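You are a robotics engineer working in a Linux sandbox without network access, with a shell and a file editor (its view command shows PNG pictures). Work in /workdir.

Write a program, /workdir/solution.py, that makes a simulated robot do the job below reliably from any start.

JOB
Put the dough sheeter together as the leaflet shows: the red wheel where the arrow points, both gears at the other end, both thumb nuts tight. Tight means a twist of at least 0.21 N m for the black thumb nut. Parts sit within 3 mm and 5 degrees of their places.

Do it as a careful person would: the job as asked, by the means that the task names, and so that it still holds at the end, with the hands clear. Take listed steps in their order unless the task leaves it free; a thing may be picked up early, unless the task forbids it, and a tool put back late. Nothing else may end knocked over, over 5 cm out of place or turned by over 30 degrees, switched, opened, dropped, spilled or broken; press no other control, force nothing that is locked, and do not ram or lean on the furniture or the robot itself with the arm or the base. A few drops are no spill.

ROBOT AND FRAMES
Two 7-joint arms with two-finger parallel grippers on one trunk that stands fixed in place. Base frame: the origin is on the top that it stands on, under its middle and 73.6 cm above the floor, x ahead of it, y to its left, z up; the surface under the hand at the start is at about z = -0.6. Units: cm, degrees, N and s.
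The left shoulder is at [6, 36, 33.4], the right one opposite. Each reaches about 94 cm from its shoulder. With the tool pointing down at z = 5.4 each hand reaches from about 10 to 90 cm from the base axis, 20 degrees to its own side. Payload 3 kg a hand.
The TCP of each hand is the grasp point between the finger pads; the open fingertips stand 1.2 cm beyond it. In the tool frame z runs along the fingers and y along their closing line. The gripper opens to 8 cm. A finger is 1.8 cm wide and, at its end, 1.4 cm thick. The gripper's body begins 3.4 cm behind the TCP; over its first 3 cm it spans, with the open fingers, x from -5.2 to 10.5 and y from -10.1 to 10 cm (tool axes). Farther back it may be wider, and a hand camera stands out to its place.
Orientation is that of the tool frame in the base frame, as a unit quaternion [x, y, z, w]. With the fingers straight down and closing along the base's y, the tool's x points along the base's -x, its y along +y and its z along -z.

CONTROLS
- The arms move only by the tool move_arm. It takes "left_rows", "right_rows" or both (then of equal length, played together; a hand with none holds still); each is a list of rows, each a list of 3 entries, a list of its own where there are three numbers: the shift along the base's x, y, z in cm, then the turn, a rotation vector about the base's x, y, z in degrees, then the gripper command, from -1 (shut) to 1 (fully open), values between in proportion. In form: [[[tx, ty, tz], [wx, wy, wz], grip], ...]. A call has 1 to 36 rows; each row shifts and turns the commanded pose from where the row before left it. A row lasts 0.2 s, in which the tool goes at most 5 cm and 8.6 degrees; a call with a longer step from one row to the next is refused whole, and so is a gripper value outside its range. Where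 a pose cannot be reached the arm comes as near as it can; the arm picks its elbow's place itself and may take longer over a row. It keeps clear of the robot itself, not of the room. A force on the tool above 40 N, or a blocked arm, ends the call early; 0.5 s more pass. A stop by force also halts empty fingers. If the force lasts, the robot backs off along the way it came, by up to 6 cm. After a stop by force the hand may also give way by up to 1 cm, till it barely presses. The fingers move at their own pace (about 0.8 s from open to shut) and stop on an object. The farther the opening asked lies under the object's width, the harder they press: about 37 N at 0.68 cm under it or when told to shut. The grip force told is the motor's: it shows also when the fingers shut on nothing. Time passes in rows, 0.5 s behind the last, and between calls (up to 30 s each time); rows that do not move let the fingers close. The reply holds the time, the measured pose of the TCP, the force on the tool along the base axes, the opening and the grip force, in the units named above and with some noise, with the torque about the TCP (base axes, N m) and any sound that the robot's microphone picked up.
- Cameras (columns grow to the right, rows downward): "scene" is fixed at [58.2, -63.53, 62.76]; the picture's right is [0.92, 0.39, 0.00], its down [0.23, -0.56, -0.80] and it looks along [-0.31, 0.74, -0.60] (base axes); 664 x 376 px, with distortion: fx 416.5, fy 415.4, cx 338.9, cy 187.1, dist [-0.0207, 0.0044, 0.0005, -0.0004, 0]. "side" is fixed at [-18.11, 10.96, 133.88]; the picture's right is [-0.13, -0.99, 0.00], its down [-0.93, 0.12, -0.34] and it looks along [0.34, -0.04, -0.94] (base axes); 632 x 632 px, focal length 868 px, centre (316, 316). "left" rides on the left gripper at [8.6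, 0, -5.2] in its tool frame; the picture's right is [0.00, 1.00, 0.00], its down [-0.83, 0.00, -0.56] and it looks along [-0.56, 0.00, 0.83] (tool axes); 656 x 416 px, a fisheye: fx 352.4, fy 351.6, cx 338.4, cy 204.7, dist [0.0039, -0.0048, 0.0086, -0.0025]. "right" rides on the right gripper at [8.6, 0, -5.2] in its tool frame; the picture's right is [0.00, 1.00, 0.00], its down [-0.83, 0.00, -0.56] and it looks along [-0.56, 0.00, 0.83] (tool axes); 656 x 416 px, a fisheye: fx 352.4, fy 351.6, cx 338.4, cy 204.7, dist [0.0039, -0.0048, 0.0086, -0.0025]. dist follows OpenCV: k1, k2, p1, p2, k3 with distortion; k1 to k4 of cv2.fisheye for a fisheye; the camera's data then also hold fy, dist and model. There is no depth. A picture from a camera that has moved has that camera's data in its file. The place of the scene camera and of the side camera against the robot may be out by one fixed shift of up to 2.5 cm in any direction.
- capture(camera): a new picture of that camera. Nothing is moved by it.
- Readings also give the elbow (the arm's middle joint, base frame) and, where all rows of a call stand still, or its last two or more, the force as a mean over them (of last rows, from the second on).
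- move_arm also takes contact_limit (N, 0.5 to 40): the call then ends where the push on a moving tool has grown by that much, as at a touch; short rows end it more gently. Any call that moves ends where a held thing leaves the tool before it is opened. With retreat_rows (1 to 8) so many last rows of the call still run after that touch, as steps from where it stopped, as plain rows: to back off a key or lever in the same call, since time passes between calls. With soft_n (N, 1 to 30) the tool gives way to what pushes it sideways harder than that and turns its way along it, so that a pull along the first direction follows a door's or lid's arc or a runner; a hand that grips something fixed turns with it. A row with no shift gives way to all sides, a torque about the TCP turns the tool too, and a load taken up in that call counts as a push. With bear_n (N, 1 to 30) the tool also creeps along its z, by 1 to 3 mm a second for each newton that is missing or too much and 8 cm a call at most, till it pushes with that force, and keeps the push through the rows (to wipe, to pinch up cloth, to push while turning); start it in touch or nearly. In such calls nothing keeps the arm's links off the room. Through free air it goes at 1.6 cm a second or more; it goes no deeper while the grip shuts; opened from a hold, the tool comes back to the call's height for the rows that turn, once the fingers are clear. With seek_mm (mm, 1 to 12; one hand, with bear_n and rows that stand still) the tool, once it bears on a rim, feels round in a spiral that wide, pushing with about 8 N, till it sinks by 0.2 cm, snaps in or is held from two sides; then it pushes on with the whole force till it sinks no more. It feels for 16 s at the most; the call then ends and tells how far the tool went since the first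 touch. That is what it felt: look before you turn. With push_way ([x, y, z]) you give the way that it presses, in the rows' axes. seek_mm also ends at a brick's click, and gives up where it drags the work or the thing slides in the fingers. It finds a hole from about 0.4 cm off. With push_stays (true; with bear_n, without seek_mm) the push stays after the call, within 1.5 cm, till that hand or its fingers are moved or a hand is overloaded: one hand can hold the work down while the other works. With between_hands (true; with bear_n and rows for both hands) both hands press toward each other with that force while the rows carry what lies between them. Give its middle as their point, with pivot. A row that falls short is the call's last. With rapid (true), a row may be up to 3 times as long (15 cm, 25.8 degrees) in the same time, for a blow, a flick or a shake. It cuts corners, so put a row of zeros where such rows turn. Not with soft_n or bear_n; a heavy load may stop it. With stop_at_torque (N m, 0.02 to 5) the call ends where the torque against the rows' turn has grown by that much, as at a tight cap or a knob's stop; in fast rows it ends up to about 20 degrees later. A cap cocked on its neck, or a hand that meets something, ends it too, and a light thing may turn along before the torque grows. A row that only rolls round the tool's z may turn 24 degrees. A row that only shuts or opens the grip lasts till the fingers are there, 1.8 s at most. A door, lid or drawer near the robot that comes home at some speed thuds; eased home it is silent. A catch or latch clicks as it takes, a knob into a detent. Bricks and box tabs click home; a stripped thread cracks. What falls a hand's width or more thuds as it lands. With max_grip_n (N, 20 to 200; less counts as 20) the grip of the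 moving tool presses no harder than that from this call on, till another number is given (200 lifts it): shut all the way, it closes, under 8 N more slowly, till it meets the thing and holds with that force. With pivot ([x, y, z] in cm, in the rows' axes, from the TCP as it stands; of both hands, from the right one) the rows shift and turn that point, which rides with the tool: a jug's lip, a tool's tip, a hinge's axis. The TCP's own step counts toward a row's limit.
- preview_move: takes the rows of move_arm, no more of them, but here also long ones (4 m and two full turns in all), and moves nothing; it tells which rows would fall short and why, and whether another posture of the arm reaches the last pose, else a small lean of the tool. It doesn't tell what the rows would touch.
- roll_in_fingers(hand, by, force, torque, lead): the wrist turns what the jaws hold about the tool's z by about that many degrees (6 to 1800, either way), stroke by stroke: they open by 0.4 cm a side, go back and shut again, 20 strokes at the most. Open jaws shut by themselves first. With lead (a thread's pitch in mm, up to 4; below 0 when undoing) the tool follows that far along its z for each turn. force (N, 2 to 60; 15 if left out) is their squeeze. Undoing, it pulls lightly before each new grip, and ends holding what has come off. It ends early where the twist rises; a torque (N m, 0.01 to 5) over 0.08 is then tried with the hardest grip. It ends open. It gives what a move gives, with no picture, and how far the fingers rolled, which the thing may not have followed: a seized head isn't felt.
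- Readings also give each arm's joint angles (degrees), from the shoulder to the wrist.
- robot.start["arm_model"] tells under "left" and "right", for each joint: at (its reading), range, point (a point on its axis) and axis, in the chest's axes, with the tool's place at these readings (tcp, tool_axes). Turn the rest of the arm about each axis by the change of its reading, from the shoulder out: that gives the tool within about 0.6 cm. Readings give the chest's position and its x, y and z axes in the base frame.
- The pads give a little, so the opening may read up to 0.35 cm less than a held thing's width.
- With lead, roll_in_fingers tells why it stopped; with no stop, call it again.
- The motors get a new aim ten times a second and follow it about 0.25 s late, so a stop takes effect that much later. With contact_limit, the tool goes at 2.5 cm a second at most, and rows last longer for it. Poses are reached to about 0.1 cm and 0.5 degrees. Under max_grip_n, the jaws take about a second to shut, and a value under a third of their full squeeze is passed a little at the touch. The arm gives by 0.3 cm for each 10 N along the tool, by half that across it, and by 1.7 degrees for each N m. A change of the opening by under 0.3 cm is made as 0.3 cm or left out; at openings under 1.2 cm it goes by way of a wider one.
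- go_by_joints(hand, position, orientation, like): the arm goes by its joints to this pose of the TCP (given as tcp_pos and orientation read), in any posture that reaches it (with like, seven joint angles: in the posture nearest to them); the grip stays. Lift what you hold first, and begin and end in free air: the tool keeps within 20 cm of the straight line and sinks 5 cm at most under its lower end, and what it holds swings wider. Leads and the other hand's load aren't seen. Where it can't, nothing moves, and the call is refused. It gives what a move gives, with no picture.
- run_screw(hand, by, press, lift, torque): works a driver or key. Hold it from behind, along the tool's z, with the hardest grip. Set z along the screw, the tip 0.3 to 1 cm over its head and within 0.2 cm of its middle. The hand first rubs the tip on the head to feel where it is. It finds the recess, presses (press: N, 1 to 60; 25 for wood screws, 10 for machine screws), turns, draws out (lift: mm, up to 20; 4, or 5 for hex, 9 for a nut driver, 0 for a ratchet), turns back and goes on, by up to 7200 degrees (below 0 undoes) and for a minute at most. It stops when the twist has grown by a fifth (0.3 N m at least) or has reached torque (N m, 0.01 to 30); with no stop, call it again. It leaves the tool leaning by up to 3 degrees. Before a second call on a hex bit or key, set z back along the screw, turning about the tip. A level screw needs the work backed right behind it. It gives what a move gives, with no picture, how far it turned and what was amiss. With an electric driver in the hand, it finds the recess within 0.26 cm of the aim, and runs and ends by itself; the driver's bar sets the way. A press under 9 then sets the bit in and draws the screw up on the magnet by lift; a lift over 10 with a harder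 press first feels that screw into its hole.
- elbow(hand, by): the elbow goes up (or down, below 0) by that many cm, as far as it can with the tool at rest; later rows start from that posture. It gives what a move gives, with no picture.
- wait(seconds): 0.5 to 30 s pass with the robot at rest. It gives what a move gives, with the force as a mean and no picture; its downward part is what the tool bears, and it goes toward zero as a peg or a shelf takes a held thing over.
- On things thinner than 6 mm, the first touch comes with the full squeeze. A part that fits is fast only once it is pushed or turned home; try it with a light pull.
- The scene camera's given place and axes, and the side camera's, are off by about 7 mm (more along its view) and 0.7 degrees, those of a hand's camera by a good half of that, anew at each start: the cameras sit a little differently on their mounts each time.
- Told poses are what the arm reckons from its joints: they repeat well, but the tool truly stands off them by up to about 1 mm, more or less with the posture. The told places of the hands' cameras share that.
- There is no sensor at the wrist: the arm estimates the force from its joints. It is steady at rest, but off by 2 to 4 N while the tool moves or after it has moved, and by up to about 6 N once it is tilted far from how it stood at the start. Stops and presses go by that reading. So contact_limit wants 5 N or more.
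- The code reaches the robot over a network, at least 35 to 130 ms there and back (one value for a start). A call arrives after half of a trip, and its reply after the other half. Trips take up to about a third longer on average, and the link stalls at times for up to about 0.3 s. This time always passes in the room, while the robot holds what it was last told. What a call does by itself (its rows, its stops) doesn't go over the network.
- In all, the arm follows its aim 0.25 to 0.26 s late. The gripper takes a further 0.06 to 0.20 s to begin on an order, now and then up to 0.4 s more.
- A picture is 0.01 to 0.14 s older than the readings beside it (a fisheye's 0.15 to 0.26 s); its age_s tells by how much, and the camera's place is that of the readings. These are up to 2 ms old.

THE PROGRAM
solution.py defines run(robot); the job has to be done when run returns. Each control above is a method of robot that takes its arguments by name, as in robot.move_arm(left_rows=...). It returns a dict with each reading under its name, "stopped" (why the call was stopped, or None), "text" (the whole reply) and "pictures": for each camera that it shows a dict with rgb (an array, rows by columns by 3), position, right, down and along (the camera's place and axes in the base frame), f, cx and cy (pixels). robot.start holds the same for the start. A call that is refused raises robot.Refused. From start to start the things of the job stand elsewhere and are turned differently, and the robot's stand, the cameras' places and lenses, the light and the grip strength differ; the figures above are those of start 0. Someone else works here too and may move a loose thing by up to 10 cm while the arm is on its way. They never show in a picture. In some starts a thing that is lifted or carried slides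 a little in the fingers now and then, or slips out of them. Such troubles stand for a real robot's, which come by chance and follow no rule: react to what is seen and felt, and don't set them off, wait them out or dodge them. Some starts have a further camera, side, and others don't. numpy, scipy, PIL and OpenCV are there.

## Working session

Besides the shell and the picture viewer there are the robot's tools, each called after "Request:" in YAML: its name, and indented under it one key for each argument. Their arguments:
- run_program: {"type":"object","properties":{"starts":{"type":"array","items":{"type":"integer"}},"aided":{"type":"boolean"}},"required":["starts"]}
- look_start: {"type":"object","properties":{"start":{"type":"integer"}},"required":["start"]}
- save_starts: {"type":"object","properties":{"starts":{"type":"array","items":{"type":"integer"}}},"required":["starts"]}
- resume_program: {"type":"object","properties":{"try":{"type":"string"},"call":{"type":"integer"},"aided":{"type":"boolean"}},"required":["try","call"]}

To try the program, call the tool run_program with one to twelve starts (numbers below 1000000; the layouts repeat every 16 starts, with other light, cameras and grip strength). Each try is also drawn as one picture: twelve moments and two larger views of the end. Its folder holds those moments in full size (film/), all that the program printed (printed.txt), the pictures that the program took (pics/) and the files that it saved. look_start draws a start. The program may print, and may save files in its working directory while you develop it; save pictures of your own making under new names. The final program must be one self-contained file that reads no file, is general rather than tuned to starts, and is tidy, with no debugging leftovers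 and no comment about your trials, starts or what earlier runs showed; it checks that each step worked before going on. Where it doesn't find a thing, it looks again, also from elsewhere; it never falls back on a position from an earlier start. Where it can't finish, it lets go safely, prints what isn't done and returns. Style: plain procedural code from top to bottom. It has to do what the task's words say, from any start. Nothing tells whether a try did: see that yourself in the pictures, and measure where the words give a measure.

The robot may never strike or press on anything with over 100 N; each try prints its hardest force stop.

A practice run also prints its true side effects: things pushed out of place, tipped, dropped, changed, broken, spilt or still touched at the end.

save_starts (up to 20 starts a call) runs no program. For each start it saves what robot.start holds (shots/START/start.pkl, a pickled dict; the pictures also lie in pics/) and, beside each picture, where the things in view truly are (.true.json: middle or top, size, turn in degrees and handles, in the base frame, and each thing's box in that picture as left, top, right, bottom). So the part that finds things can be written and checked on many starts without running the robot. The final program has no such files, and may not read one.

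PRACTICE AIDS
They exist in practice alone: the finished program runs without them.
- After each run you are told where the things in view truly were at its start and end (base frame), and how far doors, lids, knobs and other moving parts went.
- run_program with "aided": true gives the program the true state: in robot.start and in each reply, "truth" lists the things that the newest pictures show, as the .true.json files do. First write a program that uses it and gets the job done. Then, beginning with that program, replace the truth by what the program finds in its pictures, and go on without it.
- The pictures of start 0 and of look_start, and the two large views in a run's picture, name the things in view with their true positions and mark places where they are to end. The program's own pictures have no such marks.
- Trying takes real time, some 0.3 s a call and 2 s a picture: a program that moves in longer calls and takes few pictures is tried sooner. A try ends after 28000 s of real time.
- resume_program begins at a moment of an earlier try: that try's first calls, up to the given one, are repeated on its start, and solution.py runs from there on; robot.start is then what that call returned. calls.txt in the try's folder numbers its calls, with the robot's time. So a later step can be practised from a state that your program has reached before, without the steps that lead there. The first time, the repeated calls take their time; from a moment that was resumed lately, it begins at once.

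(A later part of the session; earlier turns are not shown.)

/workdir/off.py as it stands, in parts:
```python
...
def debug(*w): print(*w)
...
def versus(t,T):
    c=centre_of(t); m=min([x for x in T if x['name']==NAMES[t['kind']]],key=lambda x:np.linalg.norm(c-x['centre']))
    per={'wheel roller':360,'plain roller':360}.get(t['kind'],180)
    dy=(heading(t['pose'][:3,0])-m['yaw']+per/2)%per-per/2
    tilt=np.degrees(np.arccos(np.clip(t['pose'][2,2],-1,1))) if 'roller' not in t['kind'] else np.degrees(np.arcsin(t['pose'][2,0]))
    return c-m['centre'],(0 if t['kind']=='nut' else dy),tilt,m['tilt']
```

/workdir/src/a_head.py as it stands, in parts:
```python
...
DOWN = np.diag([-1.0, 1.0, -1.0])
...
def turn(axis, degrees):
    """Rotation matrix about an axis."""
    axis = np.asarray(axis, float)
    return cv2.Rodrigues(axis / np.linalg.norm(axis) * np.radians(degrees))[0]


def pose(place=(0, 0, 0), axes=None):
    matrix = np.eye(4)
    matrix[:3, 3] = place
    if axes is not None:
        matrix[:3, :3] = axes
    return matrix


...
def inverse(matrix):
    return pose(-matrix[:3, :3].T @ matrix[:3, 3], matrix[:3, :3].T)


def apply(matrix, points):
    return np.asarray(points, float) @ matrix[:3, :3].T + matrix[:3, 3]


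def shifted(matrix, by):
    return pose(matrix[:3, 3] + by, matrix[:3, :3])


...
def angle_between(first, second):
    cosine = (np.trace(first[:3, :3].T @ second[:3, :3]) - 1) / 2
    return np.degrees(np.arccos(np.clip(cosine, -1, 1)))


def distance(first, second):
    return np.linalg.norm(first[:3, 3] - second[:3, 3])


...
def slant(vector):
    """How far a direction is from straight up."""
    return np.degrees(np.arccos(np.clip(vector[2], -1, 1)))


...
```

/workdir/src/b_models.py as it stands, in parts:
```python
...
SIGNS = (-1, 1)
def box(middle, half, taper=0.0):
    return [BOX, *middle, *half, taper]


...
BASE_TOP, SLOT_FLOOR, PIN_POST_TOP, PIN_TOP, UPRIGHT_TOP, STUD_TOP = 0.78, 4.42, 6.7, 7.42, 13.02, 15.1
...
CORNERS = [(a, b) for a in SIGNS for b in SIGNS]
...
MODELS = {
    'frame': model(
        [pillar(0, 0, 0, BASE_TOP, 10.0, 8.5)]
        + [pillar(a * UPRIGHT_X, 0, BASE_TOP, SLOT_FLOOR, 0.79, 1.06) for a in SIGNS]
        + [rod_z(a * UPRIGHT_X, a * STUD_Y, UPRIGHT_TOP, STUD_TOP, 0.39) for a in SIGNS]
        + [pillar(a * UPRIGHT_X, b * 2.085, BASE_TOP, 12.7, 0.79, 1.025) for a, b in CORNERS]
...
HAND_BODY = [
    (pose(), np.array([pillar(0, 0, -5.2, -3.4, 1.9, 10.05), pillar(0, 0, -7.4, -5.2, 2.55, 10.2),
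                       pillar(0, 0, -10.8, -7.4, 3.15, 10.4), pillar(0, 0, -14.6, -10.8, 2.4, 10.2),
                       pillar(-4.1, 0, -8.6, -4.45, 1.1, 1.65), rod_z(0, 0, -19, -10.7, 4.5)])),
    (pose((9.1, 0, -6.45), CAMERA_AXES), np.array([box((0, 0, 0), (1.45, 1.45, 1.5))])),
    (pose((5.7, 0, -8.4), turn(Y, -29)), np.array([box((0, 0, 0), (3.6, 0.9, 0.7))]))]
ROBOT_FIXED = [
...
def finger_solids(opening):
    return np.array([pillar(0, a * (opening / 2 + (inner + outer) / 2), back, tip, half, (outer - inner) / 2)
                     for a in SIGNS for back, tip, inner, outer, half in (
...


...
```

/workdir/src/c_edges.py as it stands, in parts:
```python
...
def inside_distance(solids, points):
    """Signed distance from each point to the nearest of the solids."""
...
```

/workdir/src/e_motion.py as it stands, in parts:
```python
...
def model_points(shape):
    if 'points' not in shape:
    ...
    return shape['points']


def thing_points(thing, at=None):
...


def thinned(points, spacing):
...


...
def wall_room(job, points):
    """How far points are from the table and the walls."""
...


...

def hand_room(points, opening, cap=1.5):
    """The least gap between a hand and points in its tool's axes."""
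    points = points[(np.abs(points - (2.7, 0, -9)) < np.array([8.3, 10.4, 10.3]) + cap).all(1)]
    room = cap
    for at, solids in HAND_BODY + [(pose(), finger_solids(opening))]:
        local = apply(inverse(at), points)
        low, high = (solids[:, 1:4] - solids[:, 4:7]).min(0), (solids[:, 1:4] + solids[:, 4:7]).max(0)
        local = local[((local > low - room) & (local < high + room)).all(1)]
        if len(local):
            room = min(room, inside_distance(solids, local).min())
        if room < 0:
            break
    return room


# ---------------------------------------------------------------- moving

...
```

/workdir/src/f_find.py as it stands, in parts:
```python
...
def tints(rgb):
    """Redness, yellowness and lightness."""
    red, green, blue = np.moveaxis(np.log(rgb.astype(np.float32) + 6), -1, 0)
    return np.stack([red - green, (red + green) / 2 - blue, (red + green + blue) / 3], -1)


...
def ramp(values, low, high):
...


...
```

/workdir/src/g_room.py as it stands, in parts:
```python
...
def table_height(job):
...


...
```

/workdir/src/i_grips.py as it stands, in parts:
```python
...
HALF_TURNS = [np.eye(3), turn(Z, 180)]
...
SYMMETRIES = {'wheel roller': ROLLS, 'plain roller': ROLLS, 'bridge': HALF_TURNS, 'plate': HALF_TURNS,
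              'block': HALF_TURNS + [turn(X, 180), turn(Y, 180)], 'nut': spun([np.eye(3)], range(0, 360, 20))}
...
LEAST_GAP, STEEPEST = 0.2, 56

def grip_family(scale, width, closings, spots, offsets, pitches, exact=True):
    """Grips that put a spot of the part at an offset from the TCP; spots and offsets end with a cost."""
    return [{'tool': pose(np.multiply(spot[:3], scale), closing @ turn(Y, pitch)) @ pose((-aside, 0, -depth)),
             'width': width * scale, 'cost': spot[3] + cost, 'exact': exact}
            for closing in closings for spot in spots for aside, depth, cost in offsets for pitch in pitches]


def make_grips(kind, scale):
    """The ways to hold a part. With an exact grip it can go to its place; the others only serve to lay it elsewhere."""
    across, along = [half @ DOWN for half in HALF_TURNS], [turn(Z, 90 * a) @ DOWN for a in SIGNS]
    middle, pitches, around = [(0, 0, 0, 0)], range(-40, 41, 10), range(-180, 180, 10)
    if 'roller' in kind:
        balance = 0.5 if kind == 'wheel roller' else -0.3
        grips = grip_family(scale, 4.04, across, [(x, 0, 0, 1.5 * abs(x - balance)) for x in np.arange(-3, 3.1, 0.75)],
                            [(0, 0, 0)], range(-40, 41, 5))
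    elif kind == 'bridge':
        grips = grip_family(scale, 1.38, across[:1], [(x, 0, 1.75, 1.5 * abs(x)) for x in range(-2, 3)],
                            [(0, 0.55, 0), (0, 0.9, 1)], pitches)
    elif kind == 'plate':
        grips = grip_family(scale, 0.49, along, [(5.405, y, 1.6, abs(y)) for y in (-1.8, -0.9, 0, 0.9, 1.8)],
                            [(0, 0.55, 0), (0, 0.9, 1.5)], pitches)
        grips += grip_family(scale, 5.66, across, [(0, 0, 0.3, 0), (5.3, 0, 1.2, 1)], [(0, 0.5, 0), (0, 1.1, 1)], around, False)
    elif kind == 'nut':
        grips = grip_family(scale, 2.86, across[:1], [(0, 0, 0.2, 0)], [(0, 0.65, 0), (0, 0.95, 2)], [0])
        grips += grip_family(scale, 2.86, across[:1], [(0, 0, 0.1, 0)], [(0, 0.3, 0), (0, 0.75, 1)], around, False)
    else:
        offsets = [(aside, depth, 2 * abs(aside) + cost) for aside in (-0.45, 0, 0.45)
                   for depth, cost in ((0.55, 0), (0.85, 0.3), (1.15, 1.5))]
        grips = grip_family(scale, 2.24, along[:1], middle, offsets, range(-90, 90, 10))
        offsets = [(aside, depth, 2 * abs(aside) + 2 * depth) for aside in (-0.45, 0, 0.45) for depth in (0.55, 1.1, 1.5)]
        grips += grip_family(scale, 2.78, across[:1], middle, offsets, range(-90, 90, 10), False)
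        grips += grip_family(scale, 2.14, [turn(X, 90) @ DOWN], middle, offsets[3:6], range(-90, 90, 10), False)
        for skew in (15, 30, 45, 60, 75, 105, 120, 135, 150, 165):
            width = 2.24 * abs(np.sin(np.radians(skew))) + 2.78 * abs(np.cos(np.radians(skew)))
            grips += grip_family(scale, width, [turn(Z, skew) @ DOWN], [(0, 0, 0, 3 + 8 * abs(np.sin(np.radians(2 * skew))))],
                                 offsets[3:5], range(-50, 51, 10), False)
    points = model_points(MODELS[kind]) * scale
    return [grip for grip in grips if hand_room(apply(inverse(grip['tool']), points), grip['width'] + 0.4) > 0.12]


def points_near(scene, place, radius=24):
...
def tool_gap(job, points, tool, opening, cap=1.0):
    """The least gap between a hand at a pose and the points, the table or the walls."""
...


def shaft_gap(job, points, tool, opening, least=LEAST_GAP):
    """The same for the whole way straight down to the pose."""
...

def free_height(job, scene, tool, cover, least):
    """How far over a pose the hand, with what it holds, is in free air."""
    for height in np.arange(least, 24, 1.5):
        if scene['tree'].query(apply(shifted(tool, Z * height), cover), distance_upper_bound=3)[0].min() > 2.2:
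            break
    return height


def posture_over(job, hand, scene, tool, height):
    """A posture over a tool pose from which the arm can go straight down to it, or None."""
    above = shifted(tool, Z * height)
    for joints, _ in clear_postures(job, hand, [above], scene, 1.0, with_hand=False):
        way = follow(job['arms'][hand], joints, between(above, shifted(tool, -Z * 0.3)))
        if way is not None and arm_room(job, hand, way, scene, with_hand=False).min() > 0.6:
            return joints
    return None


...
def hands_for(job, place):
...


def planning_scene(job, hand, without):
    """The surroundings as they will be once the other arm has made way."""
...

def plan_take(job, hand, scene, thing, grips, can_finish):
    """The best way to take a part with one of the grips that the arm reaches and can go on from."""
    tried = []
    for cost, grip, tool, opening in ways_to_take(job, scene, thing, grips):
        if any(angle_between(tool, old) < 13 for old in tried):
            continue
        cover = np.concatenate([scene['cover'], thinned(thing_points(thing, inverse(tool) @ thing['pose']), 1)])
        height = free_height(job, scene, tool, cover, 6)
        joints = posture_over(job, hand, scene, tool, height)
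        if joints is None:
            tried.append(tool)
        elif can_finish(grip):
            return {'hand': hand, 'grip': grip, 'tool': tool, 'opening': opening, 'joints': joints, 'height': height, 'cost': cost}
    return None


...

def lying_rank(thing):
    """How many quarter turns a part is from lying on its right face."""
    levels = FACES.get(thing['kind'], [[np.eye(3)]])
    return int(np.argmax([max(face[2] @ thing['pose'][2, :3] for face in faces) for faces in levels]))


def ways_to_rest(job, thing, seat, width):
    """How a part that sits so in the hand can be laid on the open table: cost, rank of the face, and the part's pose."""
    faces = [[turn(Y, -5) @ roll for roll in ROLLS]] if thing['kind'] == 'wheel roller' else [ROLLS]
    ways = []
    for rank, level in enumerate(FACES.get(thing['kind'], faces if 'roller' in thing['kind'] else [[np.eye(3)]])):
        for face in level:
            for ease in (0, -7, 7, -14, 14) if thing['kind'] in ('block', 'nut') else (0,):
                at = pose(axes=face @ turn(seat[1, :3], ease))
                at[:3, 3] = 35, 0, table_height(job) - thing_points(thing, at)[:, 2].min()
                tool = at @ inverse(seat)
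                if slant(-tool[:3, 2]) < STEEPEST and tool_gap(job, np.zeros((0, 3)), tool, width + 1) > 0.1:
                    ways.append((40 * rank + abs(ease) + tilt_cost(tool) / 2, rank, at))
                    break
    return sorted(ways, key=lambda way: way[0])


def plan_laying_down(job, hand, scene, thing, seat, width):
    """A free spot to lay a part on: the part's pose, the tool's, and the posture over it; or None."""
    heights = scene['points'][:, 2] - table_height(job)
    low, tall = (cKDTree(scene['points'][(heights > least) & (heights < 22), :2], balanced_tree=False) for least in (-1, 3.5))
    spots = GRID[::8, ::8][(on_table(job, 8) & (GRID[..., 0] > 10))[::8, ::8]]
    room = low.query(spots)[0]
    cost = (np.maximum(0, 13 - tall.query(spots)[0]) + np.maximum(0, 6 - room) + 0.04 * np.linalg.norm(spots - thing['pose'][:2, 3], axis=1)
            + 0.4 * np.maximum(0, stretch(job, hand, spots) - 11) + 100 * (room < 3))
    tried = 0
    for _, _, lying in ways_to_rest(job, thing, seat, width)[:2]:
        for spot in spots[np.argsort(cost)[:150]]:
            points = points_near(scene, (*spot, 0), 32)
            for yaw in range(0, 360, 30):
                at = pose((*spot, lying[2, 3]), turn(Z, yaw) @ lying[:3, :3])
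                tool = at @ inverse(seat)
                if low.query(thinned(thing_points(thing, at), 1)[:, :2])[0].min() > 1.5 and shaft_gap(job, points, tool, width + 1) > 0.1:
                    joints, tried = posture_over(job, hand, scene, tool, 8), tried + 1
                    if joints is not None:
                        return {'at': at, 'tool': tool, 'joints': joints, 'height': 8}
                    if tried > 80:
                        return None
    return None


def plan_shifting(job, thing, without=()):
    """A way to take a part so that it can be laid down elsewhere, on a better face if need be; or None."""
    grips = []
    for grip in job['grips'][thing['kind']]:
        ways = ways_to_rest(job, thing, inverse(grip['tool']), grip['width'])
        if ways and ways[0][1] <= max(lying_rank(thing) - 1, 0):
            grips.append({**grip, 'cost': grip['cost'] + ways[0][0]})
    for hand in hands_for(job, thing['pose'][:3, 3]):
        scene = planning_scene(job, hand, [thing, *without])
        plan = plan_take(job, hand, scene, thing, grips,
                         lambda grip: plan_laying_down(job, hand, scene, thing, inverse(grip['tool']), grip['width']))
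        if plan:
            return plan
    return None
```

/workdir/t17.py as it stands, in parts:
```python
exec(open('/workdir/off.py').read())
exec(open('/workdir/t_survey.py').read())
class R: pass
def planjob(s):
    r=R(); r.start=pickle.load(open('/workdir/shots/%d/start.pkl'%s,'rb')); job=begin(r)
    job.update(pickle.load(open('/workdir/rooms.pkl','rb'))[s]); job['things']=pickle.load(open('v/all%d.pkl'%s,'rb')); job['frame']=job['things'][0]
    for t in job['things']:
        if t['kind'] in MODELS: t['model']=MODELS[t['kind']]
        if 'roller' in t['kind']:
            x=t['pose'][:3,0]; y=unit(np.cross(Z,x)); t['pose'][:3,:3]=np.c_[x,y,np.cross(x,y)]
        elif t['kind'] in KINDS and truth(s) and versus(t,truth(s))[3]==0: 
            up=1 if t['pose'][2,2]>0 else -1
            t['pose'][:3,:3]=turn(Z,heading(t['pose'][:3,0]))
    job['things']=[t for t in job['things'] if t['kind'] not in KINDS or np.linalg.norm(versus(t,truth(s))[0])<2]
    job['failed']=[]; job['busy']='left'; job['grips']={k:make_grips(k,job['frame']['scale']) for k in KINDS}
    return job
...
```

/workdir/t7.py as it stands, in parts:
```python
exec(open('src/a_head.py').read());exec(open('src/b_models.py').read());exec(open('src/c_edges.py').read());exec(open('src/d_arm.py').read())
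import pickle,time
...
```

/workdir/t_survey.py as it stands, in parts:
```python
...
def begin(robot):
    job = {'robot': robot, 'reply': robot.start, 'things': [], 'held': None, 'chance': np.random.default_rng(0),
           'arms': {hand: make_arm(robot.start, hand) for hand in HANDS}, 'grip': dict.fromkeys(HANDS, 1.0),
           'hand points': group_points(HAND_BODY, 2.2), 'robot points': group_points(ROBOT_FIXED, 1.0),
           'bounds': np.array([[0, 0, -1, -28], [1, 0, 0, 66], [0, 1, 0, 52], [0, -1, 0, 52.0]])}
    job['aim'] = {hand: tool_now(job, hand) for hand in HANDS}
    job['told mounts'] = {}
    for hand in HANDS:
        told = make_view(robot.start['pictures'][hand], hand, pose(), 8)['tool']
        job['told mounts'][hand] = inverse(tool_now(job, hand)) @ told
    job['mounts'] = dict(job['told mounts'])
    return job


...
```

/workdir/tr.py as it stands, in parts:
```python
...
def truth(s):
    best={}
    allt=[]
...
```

```bash
cd /workdir; python3 - <<'E'
s=open('src/b_models.py').read()
s=s.replace("np.array([box((0, 0, 0), (1.45, 1.45, 1.5))])","np.array([box((0, 0, 0), (1.3, 1.3, 1.35))])").replace("(3.6, 0.9, 0.7)","(3.6, 0.55, 0.6)")
open('src/b_models.py','w').write(s)
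s=open('src/e_motion.py').read()
i=s.index('def hand_room('); j=s.index('# ---------------------------------------------------------------- moving')
s=s[:i]+'''def make_gauge(group, low, high):
    """A table of the distances to a group of solids, in steps of a millimetre."""
    lines = [np.arange(first, last, 0.1) for first, last in zip(low, high)]
    layers = []
    for x in lines[0]:
        points = np.stack(np.meshgrid(x, lines[1], lines[2], indexing='ij'), -1).reshape(-1, 3)
        layers.append(np.min([inside_distance(solids, apply(inverse(at), points)) for at, solids in group], 0))
    return np.float32(low), np.array(layers, np.float32).reshape([len(line) for line in lines])


def read_gauge(gauge, x, y, z):
    low, table = gauge
    index = 0
    for values, first, size in zip((x, y, z), low, table.shape):
        index = index * size + np.clip((values - first) * 10 + 0.5, 0, size - 1).astype(np.int32)
    return table.ravel()[index]


def hand_room(job, points, tools, openings):
    """For each tool pose and opening, the least gap between the hand and the points, up to a centimetre."""
    tools, gaps = np.float32(tools), []
    points, halves = np.float32(points).T, np.broadcast_to(np.float32(openings) / 2, len(tools))
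    for first in range(0, len(tools), 16):
        part = slice(first, first + 16)
        x, y, z = (tools[part, :3, :3].transpose(0, 2, 1) @ (points - tools[part, :3, 3:])).transpose(1, 0, 2)
        y = np.abs(y)
        row, column = np.nonzero((x > -6.2) & (x < 12) & (y < 11.4) & (z > -20) & (z < 2.2))
        x, y, z = x[row, column], y[row, column], z[row, column]
        least = np.ones(len(halves[part]), np.float32)
        np.minimum.at(least, row, np.minimum(read_gauge(job['body gauge'], x, y, z),
                                             read_gauge(job['finger gauge'], x, y - halves[part][row], z)))
        gaps.append(least)
    return np.concatenate(gaps)


'''+s[j:]
open('src/e_motion.py','w').write(s)
s=open('t_survey.py').read()
s=s.replace("""    job['aim'] =""","""    job['body gauge'] = make_gauge(HAND_BODY, (-6.3, 0, -20.1), (12.1, 11.6, -2.2))
    job['finger gauge'] = make_gauge([(pose(), finger_solids(0)[3:])], (-2.2, -1.2, -4.5), (2.3, 3.8, 2.4))
    job['aim'] =""")
open('t_survey.py','w').write(s)

s=open('src/i_grips.py').read()
i=s.index('def grip_family'); 
s=s[:i]+'''def grip_family(scale, width, closings, spots, offsets, pitches, exact=True):
    """Grips that put a spot of the part at an offset from the TCP; spots and offsets end with a cost."""
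    return [{'tool': pose(np.multiply(spot[:3], scale), closing @ turn(Y, pitch)) @ pose((-aside, 0, -depth)),
             'width': width * scale, 'cost': spot[3] + cost, 'exact': exact}
            for closing in closings for spot in spots for aside, depth, cost in offsets for pitch in pitches]


def make_grips(job, kind):
    """The ways to hold a part. With an exact grip it can go to its place; the others only serve to lay it elsewhere."""
    scale = job['frame']['scale']
    across, along = [half @ DOWN for half in HALF_TURNS], [turn(Z, 90 * a) @ DOWN for a in SIGNS]
    middle, pitches, around = [(0, 0, 0, 0)], range(-40, 41, 10), range(-180, 180, 10)
    if 'roller' in kind:
        balance = 0.5 if kind == 'wheel roller' else -0.3
        grips = grip_family(scale, 4.04, across, [(x, 0, 0, 1.5 * abs(x - balance)) for x in np.arange(-4.5, 4.6, 0.75)],
                            [(0, 0, 0)], range(-50, 51, 5))
        if kind == 'wheel roller':
            grips += grip_family(scale, 1.23, along, [(9.28, 0, 2.4, 25)], [(0, 0, 0)], pitches, False)
    elif kind == 'bridge':
        offsets = [(0, 0.55, 0), (0, 0.9, 1)]
        grips = grip_family(scale, 1.38, across[:1], [(x, 0, 1.75, 1.5 * abs(x)) for x in np.arange(-2.7, 2.8, 0.9)], offsets, pitches)
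        grips += grip_family(scale, 6.72, along[:1], [(0, 0, 1.75, 5)], offsets, pitches, False)
        grips += grip_family(scale, 5.88, across[:1], [(x, 0, 0.4, 4 + abs(x)) for x in (-7, -5, 5, 7)], [(0, 1, 0)], pitches, False)
    elif kind == 'plate':
        grips = grip_family(scale, 0.49, along, [(5.405, y, 1.6, abs(y)) for y in (-1.8, -0.9, 0, 0.9, 1.8)],
                            [(0, 0.55, 0), (0, 0.9, 1.5)], pitches)
        grips += grip_family(scale, 5.66, across, [(0, 0, 0.3, 2), (5.3, 0, 1.2, 3)], [(0, 0.5, 0), (0, 1.1, 1)], around, False)
    elif kind == 'nut':
        grips = grip_family(scale, 2.86, across[:1], [(0, 0, 0.2, 0)], [(0, 0.65, 0), (0, 0.95, 2)], [0])
        grips += grip_family(scale, 2.86, across[:1], [(0, 0, 0.1, 0)], [(0, 0.3, 0), (0, 0.65, 0.5), (0, 1, 2)], around, False)
    else:
        offsets = [(aside, depth, 3 * abs(aside) + cost) for aside in (-0.45, 0, 0.45)
                   for depth, cost in ((0.55, 0), (0.85, 0.3), (1.15, 1.5))]
        grips = grip_family(scale, 2.24, along[:1], middle, offsets, range(-90, 90, 10))
        offsets = [(0, depth, 2 * depth) for depth in (0.55, 1.0, 1.4)]
        grips += grip_family(scale, 2.78, across[:1], middle, offsets, range(-90, 90, 10), False)
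        grips += grip_family(scale, 2.14, [turn(X, 90) @ DOWN], middle, offsets, range(-90, 90, 10), False)
    gaps = hand_room(job, model_points(MODELS[kind]) * scale, [grip['tool'] for grip in grips],
                     [grip['width'] + 0.5 for grip in grips])
    return [grip for grip, gap in zip(grips, gaps) if gap > 0.12]


def points_near(scene, place, radius=24):
    return scene['points'][scene['tree'].query_ball_point(place, radius)]


def tool_gaps(job, points, tools, openings):
    """The least gaps between the hand at these poses and the points, the table or the walls."""
    tools = np.asarray(tools)
    tips = np.array([(0.9 * a, b, 1.2) for a, b in CORNERS]) * np.ones((len(tools), 1, 1))
    tips[..., 1] *= np.reshape(openings, (-1, 1)) / 2 + 1.42
    walls = [wall_room(job, corners @ tools[:, :3, :3].transpose(0, 2, 1) + tools[:, None, :3, 3]).min(1)
             for corners in (job['hand points'], tips)]
    return np.min([hand_room(job, points, tools, openings), walls[0] - 0.3, walls[1] + 0.1], 0)


def shaft_gaps(job, points, tools, openings, back=0.0, least=LEAST_GAP):
    """The same for the whole way in: straight down, and then by so much along the fingers."""
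    tools, gaps = np.asarray(tools), np.ones(len(tools))
    openings = np.broadcast_to(openings, len(tools))
    for along, up in [(along, 0) for along in np.arange(0, back + 0.1, 0.8)] + [(back, up) for up in (1, 2, 3.5, 5.5, 8, 11)]:
        left = gaps >= least
        if left.any():
            moved = tools[left]
            moved[:, :3, 3] += up * Z - along * moved[:, :3, 2]
            gaps[left] = np.minimum(gaps[left], tool_gaps(job, points, moved, openings[left]))
    return gaps


def tilt_cost(tool):
    return (slant(-tool[:3, 2]) / 14) ** 2


def ways_in(job, scene, thing, goal, seats, width):
    """For each seat in the hand, the ways for a part to its place: cost, tool pose, and how far short the hand stops."""
    points, ways = points_near(scene, goal[:3, 3]), [[] for _ in seats]
    trials = [(index, goal @ pose(axes=symmetry) @ inverse(seat))
              for index, seat in enumerate(seats) for symmetry in SYMMETRIES[thing['kind']]]
    trials = [(index, tool) for index, tool in trials
              if slant(-tool[:3, 2]) < 45 and not ('roller' in thing['kind'] and abs(tool[2, 1]) > 0.14)]
    slot = UPRIGHT_TOP * thing['scale'] + table_height(job) - goal[2, 3]
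    for short in np.arange(0, slot - 0.7, 0.3) if thing['kind'] == 'block' else [0]:
        if trials:
            gaps = shaft_gaps(job, points, [shifted(tool, Z * short) for _, tool in trials], width + 0.7)
            for (index, tool), gap in zip(trials, gaps):
                if gap >= LEAST_GAP:
                    ways[index].append((tilt_cost(tool) + short + 1.2 / gap, tool, short))
            trials = [trial for trial, gap in zip(trials, gaps) if gap < (0.5 if short == 0 else LEAST_GAP)]
    return [sorted(found, key=lambda way: way[0]) for found in ways]


def grudge(job, tool):
    """What it costs to come back to a grip that has failed."""
    return 20 * sum(distance(tool, old) < 1.5 and angle_between(tool, old) < 25 for old in job['failed'])


def ways_to_take(job, scene, thing, grips):
    """Grips for which the hand has room where the part lies, the best first."""
    points = np.concatenate([points_near(scene, thing['pose'][:3, 3]), thing_points(thing)])
    trials = [(grip, thing['pose'] @ pose(axes=symmetry) @ grip['tool'])
              for grip in grips for symmetry in SYMMETRIES[thing['kind']]]
    trials = sorted([(grip['cost'] + tilt_cost(tool) + grudge(job, tool), grip, tool)
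                     for grip, tool in trials if slant(-tool[:3, 2]) < STEEPEST], key=lambda trial: trial[0])
    for first in range(0, len(trials), 100):
        costs, grips, tools = zip(*trials[first:first + 100])
        options = [(slack, back, np.minimum(8, [grip['width'] + slack for grip in grips]))
                   for slack in (0.7, 1.2, 2.0) for back in (0, 2.4)]
        gaps = np.array([shaft_gaps(job, points, tools, openings, back) for _, back, openings in options])
        extra = np.where(gaps >= LEAST_GAP, 1.2 / np.maximum(gaps, 0.1), np.inf) + [[1 / slack + back / 2] for slack, back, _ in options]
        for index in np.argsort(costs + extra.min(0))[:np.isfinite(extra.min(0)).sum()]:
            _, back, openings = options[extra[:, index].argmin()]
            yield {'cost': costs[index] + extra[:, index].min(), 'grip': grips[index], 'tool': tools[index],
                   'opening': openings[index], 'back': back}


def pinches(thing, tools, openings):
    """How deep a small part lies between the pads at these poses, and how wide it is there."""
    x, y, z = (tools[:, :3, :3].transpose(0, 2, 1) @ (thinned(thing_points(thing), 0.25).T - tools[:, :3, 3:])).transpose(1, 0, 2)
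    depth = np.minimum(1.2 - z, 1.2 - np.abs(x)) * (np.abs(y) < openings[:, None] / 2)
    bite = np.zeros(len(tools))
    for level in np.arange(0.1, 1.01, 0.1):
        inside = depth > level
        width = np.where(inside, y, -9).max(1) - np.where(inside, y, 9).min(1)
        bite += 0.1 * ramp(width / np.ptp(model_points(thing['model']), axis=0)[:2].max() / thing['scale'], 0.45, 0.62)
    return bite


def cramped_ways(job, scene, thing):
    """Searches all leanings of the hand for some pinch of a small part where no regular grip has room."""
    middle, chance = thing['pose'][:3, 3], job['chance']
    points = np.concatenate([thinned(points_near(scene, middle, 20), 0.3), thinned(thing_points(thing), 0.2)])

    def judge(values):
        tools = np.tile(np.eye(4), (len(values), 1, 1))
        tools[:, :3, :3] = Rotation.from_euler('ZYX', values[:, :3], degrees=True).as_matrix() @ DOWN
        tools[:, :3, 3] = middle - (tools[:, :3, :3] @ values[:, 3:6, None])[..., 0]
        bite, gaps = pinches(thing, tools, values[:, 6]), shaft_gaps(job, points, tools, values[:, 6], least=0.1)
        worth = (np.minimum(gaps, 0.3) + 0.3 * np.minimum(gaps, 0.6) + np.minimum(bite, 0.45) + 0.3 * bite - 0.04 * np.abs(values[:, 4])
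                 - (values[:, 1] / 140) ** 2 - (values[:, 2] / 60) ** 2 - [grudge(job, tool) / 40 for tool in tools])
        return worth, tools, bite, gaps

    low, high = np.array([-720, -50, -25, -0.8, -2.5, 0.3, 3]), np.array([720, 50, 25, 0.8, 2.5, 2.2, 8])
    values = chance.uniform(low, high, (2400, 7))
    values[:, 4] *= (values[:, 6] - 3) / 5
    sector = (values[:, 0] % 360 // 15).astype(int)
    worth = judge(values)[0]
    values = np.array([values[sector == index][rank] for index in range(24) for rank in np.argsort(-worth[sector == index])[:2]])
    for reach in np.geomspace(1, 0.1, 22):
        trials = np.clip(values[:, None] + chance.normal(0, reach, (len(values), 10, 7)) * (8, 8, 5, 0.3, 0.5, 0.25, 0.6), low, high)
        trials[:, 0] = values
        worth = judge(trials.reshape(-1, 7))[0].reshape(len(values), -1)
        values = trials[np.arange(len(values)), worth.argmax(1)]
    worth, tools, bite, gaps = judge(values)
    debug('cramped', [(round(worth[i], 2), round(bite[i], 2), round(gaps[i], 2), values[i].round(1)) for i in np.argsort(-worth)[:2]])
    for index in np.argsort(-worth):
        if bite[index] > 0.25 and gaps[index] > 0.12:
            tool = tools[index] @ pose((0, values[index, 4], 0))
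            yield {'cost': -worth[index], 'tool': tools[index], 'opening': values[index, 6], 'back': 0,
                   'grip': {'tool': inverse(thing['pose']) @ tool, 'width': 2.6 * thing['scale'], 'exact': False}}


'''+s[s.index('def free_height'):]
i=s.index('def plan_take'); j=s.index('def lying_rank')
s=s[:i]+'''def plan_take(job, hand, scene, thing, ways, can_finish):
    """The first of the ways to take a part that the arm reaches and can go on from."""
    tried = []
    for way in ways:
        if any(angle_between(way['tool'], old) < 13 and distance(way['tool'], old) < 2 for old in tried):
            continue
        cover = np.concatenate([scene['cover'], thinned(thing_points(thing, inverse(way['grip']['tool'])), 1)])
        height = free_height(job, scene, way['tool'], cover, 6)
        joints = posture_over(job, hand, scene, way['tool'], height, way['back'])
        if joints is None:
            tried.append(way['tool'])
        elif can_finish(way['grip']):
            return {**way, 'hand': hand, 'joints': joints, 'height': height}
    return None


def plan_fitting(job, thing, goal, without=()):
    """A way to take a part so that it can go straight to its place, or None."""
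    grips = [grip for grip in job['grips'][thing['kind']] if grip['exact']]
    plans = []
    for hand in hands_for(job, thing['pose'][:3, 3]):
        scene = planning_scene(job, hand, [thing, *without])
        ways = ways_in(job, scene, thing, goal, [inverse(grip['tool']) for grip in grips], grips[0]['width'])
        usable = [{**grip, 'cost': grip['cost'] + found[0][0], 'ways': found} for grip, found in zip(grips, ways) if found]
        plan = plan_take(job, hand, scene, thing, ways_to_take(job, scene, thing, usable), lambda grip: any(
            posture_over(job, hand, scene, tool, 11) is not None for _, tool, _ in grip['ways'][:4]))
        if plan:
            plans.append(plan)
            if tilt_cost(plan['tool']) < 2:
                break
    return min(plans, key=lambda plan: plan['cost'], default=None)


'''+s[j:]
s=s.replace('''def posture_over(job, hand, scene, tool, height):
    """A posture over a tool pose from which the arm can go straight down to it, or None."""
    above = shifted(tool, Z * height)
''','''def posture_over(job, hand, scene, tool, height, back=0.0):
    """A posture over a tool pose from which the arm can go straight down to it, or None."""
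    above = shifted(tool, Z * height - back * tool[:3, 2])
''')
s=s.replace("tool_gap(job, np.zeros((0, 3)), tool, width + 1) > 0.1","tool_gaps(job, np.zeros((0, 3)), [tool], width + 1)[0] > 0.1")
s=s.replace("shaft_gap(job, points, tool, width + 1) > 0.1","shaft_gaps(job, points, [tool], width + 1, least=0.1)[0] > 0.1")
i=s.index('def plan_shifting')
s=s[:i]+'''def plan_shifting(job, thing, without=()):
    """A way to take a part so that it can be laid down elsewhere, on a better face if need be; or None."""
    grips = []
    for grip in job['grips'][thing['kind']]:
        ways = ways_to_rest(job, thing, inverse(grip['tool']), grip['width'])
        if ways and ways[0][1] <= lying_rank(thing):
            grips.append({**grip, 'cost': grip['cost'] + ways[0][0]})
    for cramped in (False, True)[:2 if thing['kind'] in ('block', 'nut') else 1]:
        found = None
        for hand in hands_for(job, thing['pose'][:3, 3]):
            scene = planning_scene(job, hand, [thing, *without])
            found = (found or list(cramped_ways(job, scene, thing))) if cramped else None
            plan = plan_take(job, hand, scene, thing, found if cramped else ways_to_take(job, scene, thing, grips),
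                             lambda grip: plan_laying_down(job, hand, scene, thing, inverse(grip['tool']), grip['width']))
            if plan:
                return plan
    return None
'''
open('src/i_grips.py','w').write(s)
s=open('t17.py').read()
s=s.replace("make_grips(k,job['frame']['scale'])","make_grips(job,k)")
s=s.replace("    job['failed']=[];","""    T=truth(s); z0=[t for t in T if 'leaflet' in t['name']][0]['foot_top_z'][0]
    for t in job['things']:
        if t['kind'] in KINDS: t['pose'][2,3]+=-versus(t,T)[0][2]+table_height(job)-z0
    job['failed']=[];""")
open('t17.py','w').write(s)
E
export OMP_NUM_THREADS=1; python3 t17.py 0 4 > v/a.txt 2>&1 & python3 t17.py 2 15 > v/b.txt 2>&1; wait; cat v/a.txt v/b.txt | sed 's/np.float64//g; s/np.float32//g; s/array//g'
```

```text
== 0 3.5 {'wheel roller': 204, 'plain roller': 262, 'bridge': 123, 'plate': 321, 'block': 270, 'nut': 110}
cramped [((0.64), (0.56), (0.1), ([465.6,  16.6,   4.8,   0.7,   2.1,   1.7,   7.6])), ((0.47), (0.86), (-0.1), ([463.6,  22.8,   7.2,   0.6,   1.6,   1.4,   7. ]))]
cramped [((0.62), (0.48), (0.1), ([103. ,  25.8,   7.5,  -0.4,   1.3,   1.8,   7.9])), ((0.36), (0.6), (-0.2), ([-664. ,   13. ,   -0.2,   -0.7,    0. ,    1.6,    5.3]))]
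   shift block [35.2 -3.9  1.3] NONE 10.0s
cramped [((1.21), (1.0), (0.65), ([-410.3,  -18.9,    3.8,   -0.8,    0. ,    1.2,    7.8])), ((1.21), (1.0), (0.6), ([492.3,  21.4,   1. ,   0.5,   0. ,   1.3,   7.9]))]
   shift block [28.  7.] r c-1.2 tilt 19/19 w2.6 tcp [-0.1  1.1  0.8] op+5.2 to [16. 17.] 9.6s
lower blo [35.2 -3.9  1.3] NONE 2.5s
cramped [((0.16), (0.6), (-0.35), ([194.3, -13.3,  -0.9,  -0.6,  -0.1,   1.7,   3.1])), ((0.12), (0.5), (-0.35), ([-707.8,   16. ,    1.4,    0.3,   -0.2,    1.8,    3. ]))]
cramped [((0.03), (0.8), (-0.5), ([-314.1,    7.2,    3.4,    0.4,   -0. ,    1.5,    6.7])), ((0.01), (0.77), (-0.5), ([-317.4,   10.6,    5.4,    0.1,    0.2,    1.5,    3.2]))]
   shift block [35.2 -3.9  1.3] NONE 14.0s
lower blo [16. 17.] r c9.7 tilt 10/10 tcp [ 0.  -0.1  0.8] op+2.0 h 6.0 short 2.1 1.7s
thumb nut [ 3.5 21.1  0.2] NONE 0.3s
   shift nut [ 3. 21.] r c5.5 tilt 10/10 w2.9 tcp [-0.1  0.   0.7] op+2.0 to [14. 15.] 0.4s
thumb nut [14. 15.] r c5.7 tilt 0/0 tcp [0.  0.  1.2] op+2.0 h 6.0 short 0.0 0.4s
== 4 2.9 
cramped [((0.99), (0.6), (0.39), ([287.8,  -4.6,  10.2,  -0. ,   0.7,   1.5,   7.1])), ((0.96), (0.98), (0.17), ([94.7, -9.5,  0.6, -0.6, -0. ,  1.2,  3.3]))]
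   shift block [36. -1.] l c-1.0 tilt 11/11 w2.6 tcp [ 0.3 -0.   1.5] op+4.6 to [ 14. -15.] 5.5s
   shift block [29.  6.] r c8.2 tilt 20/20 w2.2 tcp [ 0.  -0.7  0.6] op+2.0 to [14. 15.] 0.7s
upper blo [46. 12.] l c9.4 tilt 10/10 tcp [ 0.  -0.2  1.1] op+2.0 h 6.0 short 0.6 0.4s
thumb nut [12.1 24.8  0. ] NONE 0.2s
   shift nut [12. 25.] r c11.6 tilt 20/20 w2.8 tcp [-0.3  0.   1. ] op+2.0 to [14. 15.] 0.5s
thumb nut [14. 15.] r c5.7 tilt 0/0 tcp [0.  0.  1.1] op+2.0 h 6.0 short 0.0 0.3s
== 2 3.4 
cramped [((0.57), (0.4), (0.1), ([ 99.6, -23.6,  -3.6,  -0.1,   1.2,   2. ,   8. ])), ((0.56), (0.3), (0.2), ([655. ,  11.1,  10.8,  -0.3,  -1.4,   1.9,   6.9]))]
   shift block [38. -2.] l c-0.6 tilt 15/15 w2.6 tcp [-0.3  0.3  1.9] op+4.3 to [50. 31.] 5.4s
lower blo [36.6  6.7  0.6] NONE 2.1s
cramped [((1.22), (1.0), (0.68), ([-90.1, -14.8,  -0.7,  -0.2,  -0. ,   1.3,   7.7])), ((1.22), (1.0), (0.61), ([-96.7, -15.7,  -0.4,   0.2,  -0. ,   1.2,   7.8]))]
   shift block [37.  7.] l c-1.2 tilt 15/15 w2.6 tcp [0.3 0.4 1.2] op+5.2 to [ 14. -15.] 13.3s
lower blo [ 14. -15.] l c9.2 tilt 10/10 tcp [-0.   0.1  0.8] op+2.0 h 6.0 short 2.1 1.4s
upper blo [22.  5.] r c21.9 tilt 30/30 tcp [ 0.  -0.2  1.2] op+0.7 h 6.0 short 0.6 0.7s
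upper blo [22.8 -0.3  0.6] NONE 0.7s
   shift block [23. -0.] r c4.7 tilt 10/10 w2.8 tcp [-0.2  0.   1. ] op+2.0 to [ 46. -49.] 0.9s
upper blo [ 46. -49.] r c6.9 tilt 0/0 tcp [0.  0.  0.8] op+2.0 h 6.0 short 0.6 0.6s
== 15 2.9 
cramped [((0.59), (0.81), (-0.0), ([460.3,  21.7,   5.6,   0.6,   1.7,   1.2,   7.8])), ((0.56), (0.94), (-0.1), ([-608.2,   12. ,   11.6,    0.5,   -0. ,    1.2,    4.3]))]
cramped [((0.64), (0.75), (-0.0), ([-250.2,   11.3,   10.4,    0.7,    0.1,    1.4,    5.2])), ((0.63), (0.81), (-0.0), ([470.4,  12.2,  11.5,   0.6,   0.5,   1.3,   5.5]))]
   shift block [34.9  2.   1.4] NONE 7.6s
lower blo [46.  5.] l c10.2 tilt 10/10 tcp [ 0.  -0.6  0.8] op+2.0 h 6.0 short 2.4 1.2s
lower blo [34.9  2.   1.4] NONE 2.3s
cramped [((0.03), (0.46), (-0.4), ([-348.2,   17.2,   -1.9,    0.4,    0.4,    1.9,    3.4])), ((0.02), (0.5), (-0.4), ([-140.9,  -13.3,   -6.8,   -0. ,    1. ,    1.9,    5.8]))]
cramped [((-0.02), (0.66), (-0.5), ([551.7, -16.8,  -1.7,  -0.5,   0.1,   1.7,   6. ])), ((-0.04), (0.97), (-0.55), ([41.7, 15. , 11.8, -0.8, -0.4,  1. ,  6.6]))]
   shift block [34.9  2.   1.4] NONE 12.2s
upper blo [30. 50.] l c10.4 tilt 20/10 tcp [ 0.  -0.1  0.8] op+2.0 h 6.0 short 0.6 1.4s
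```

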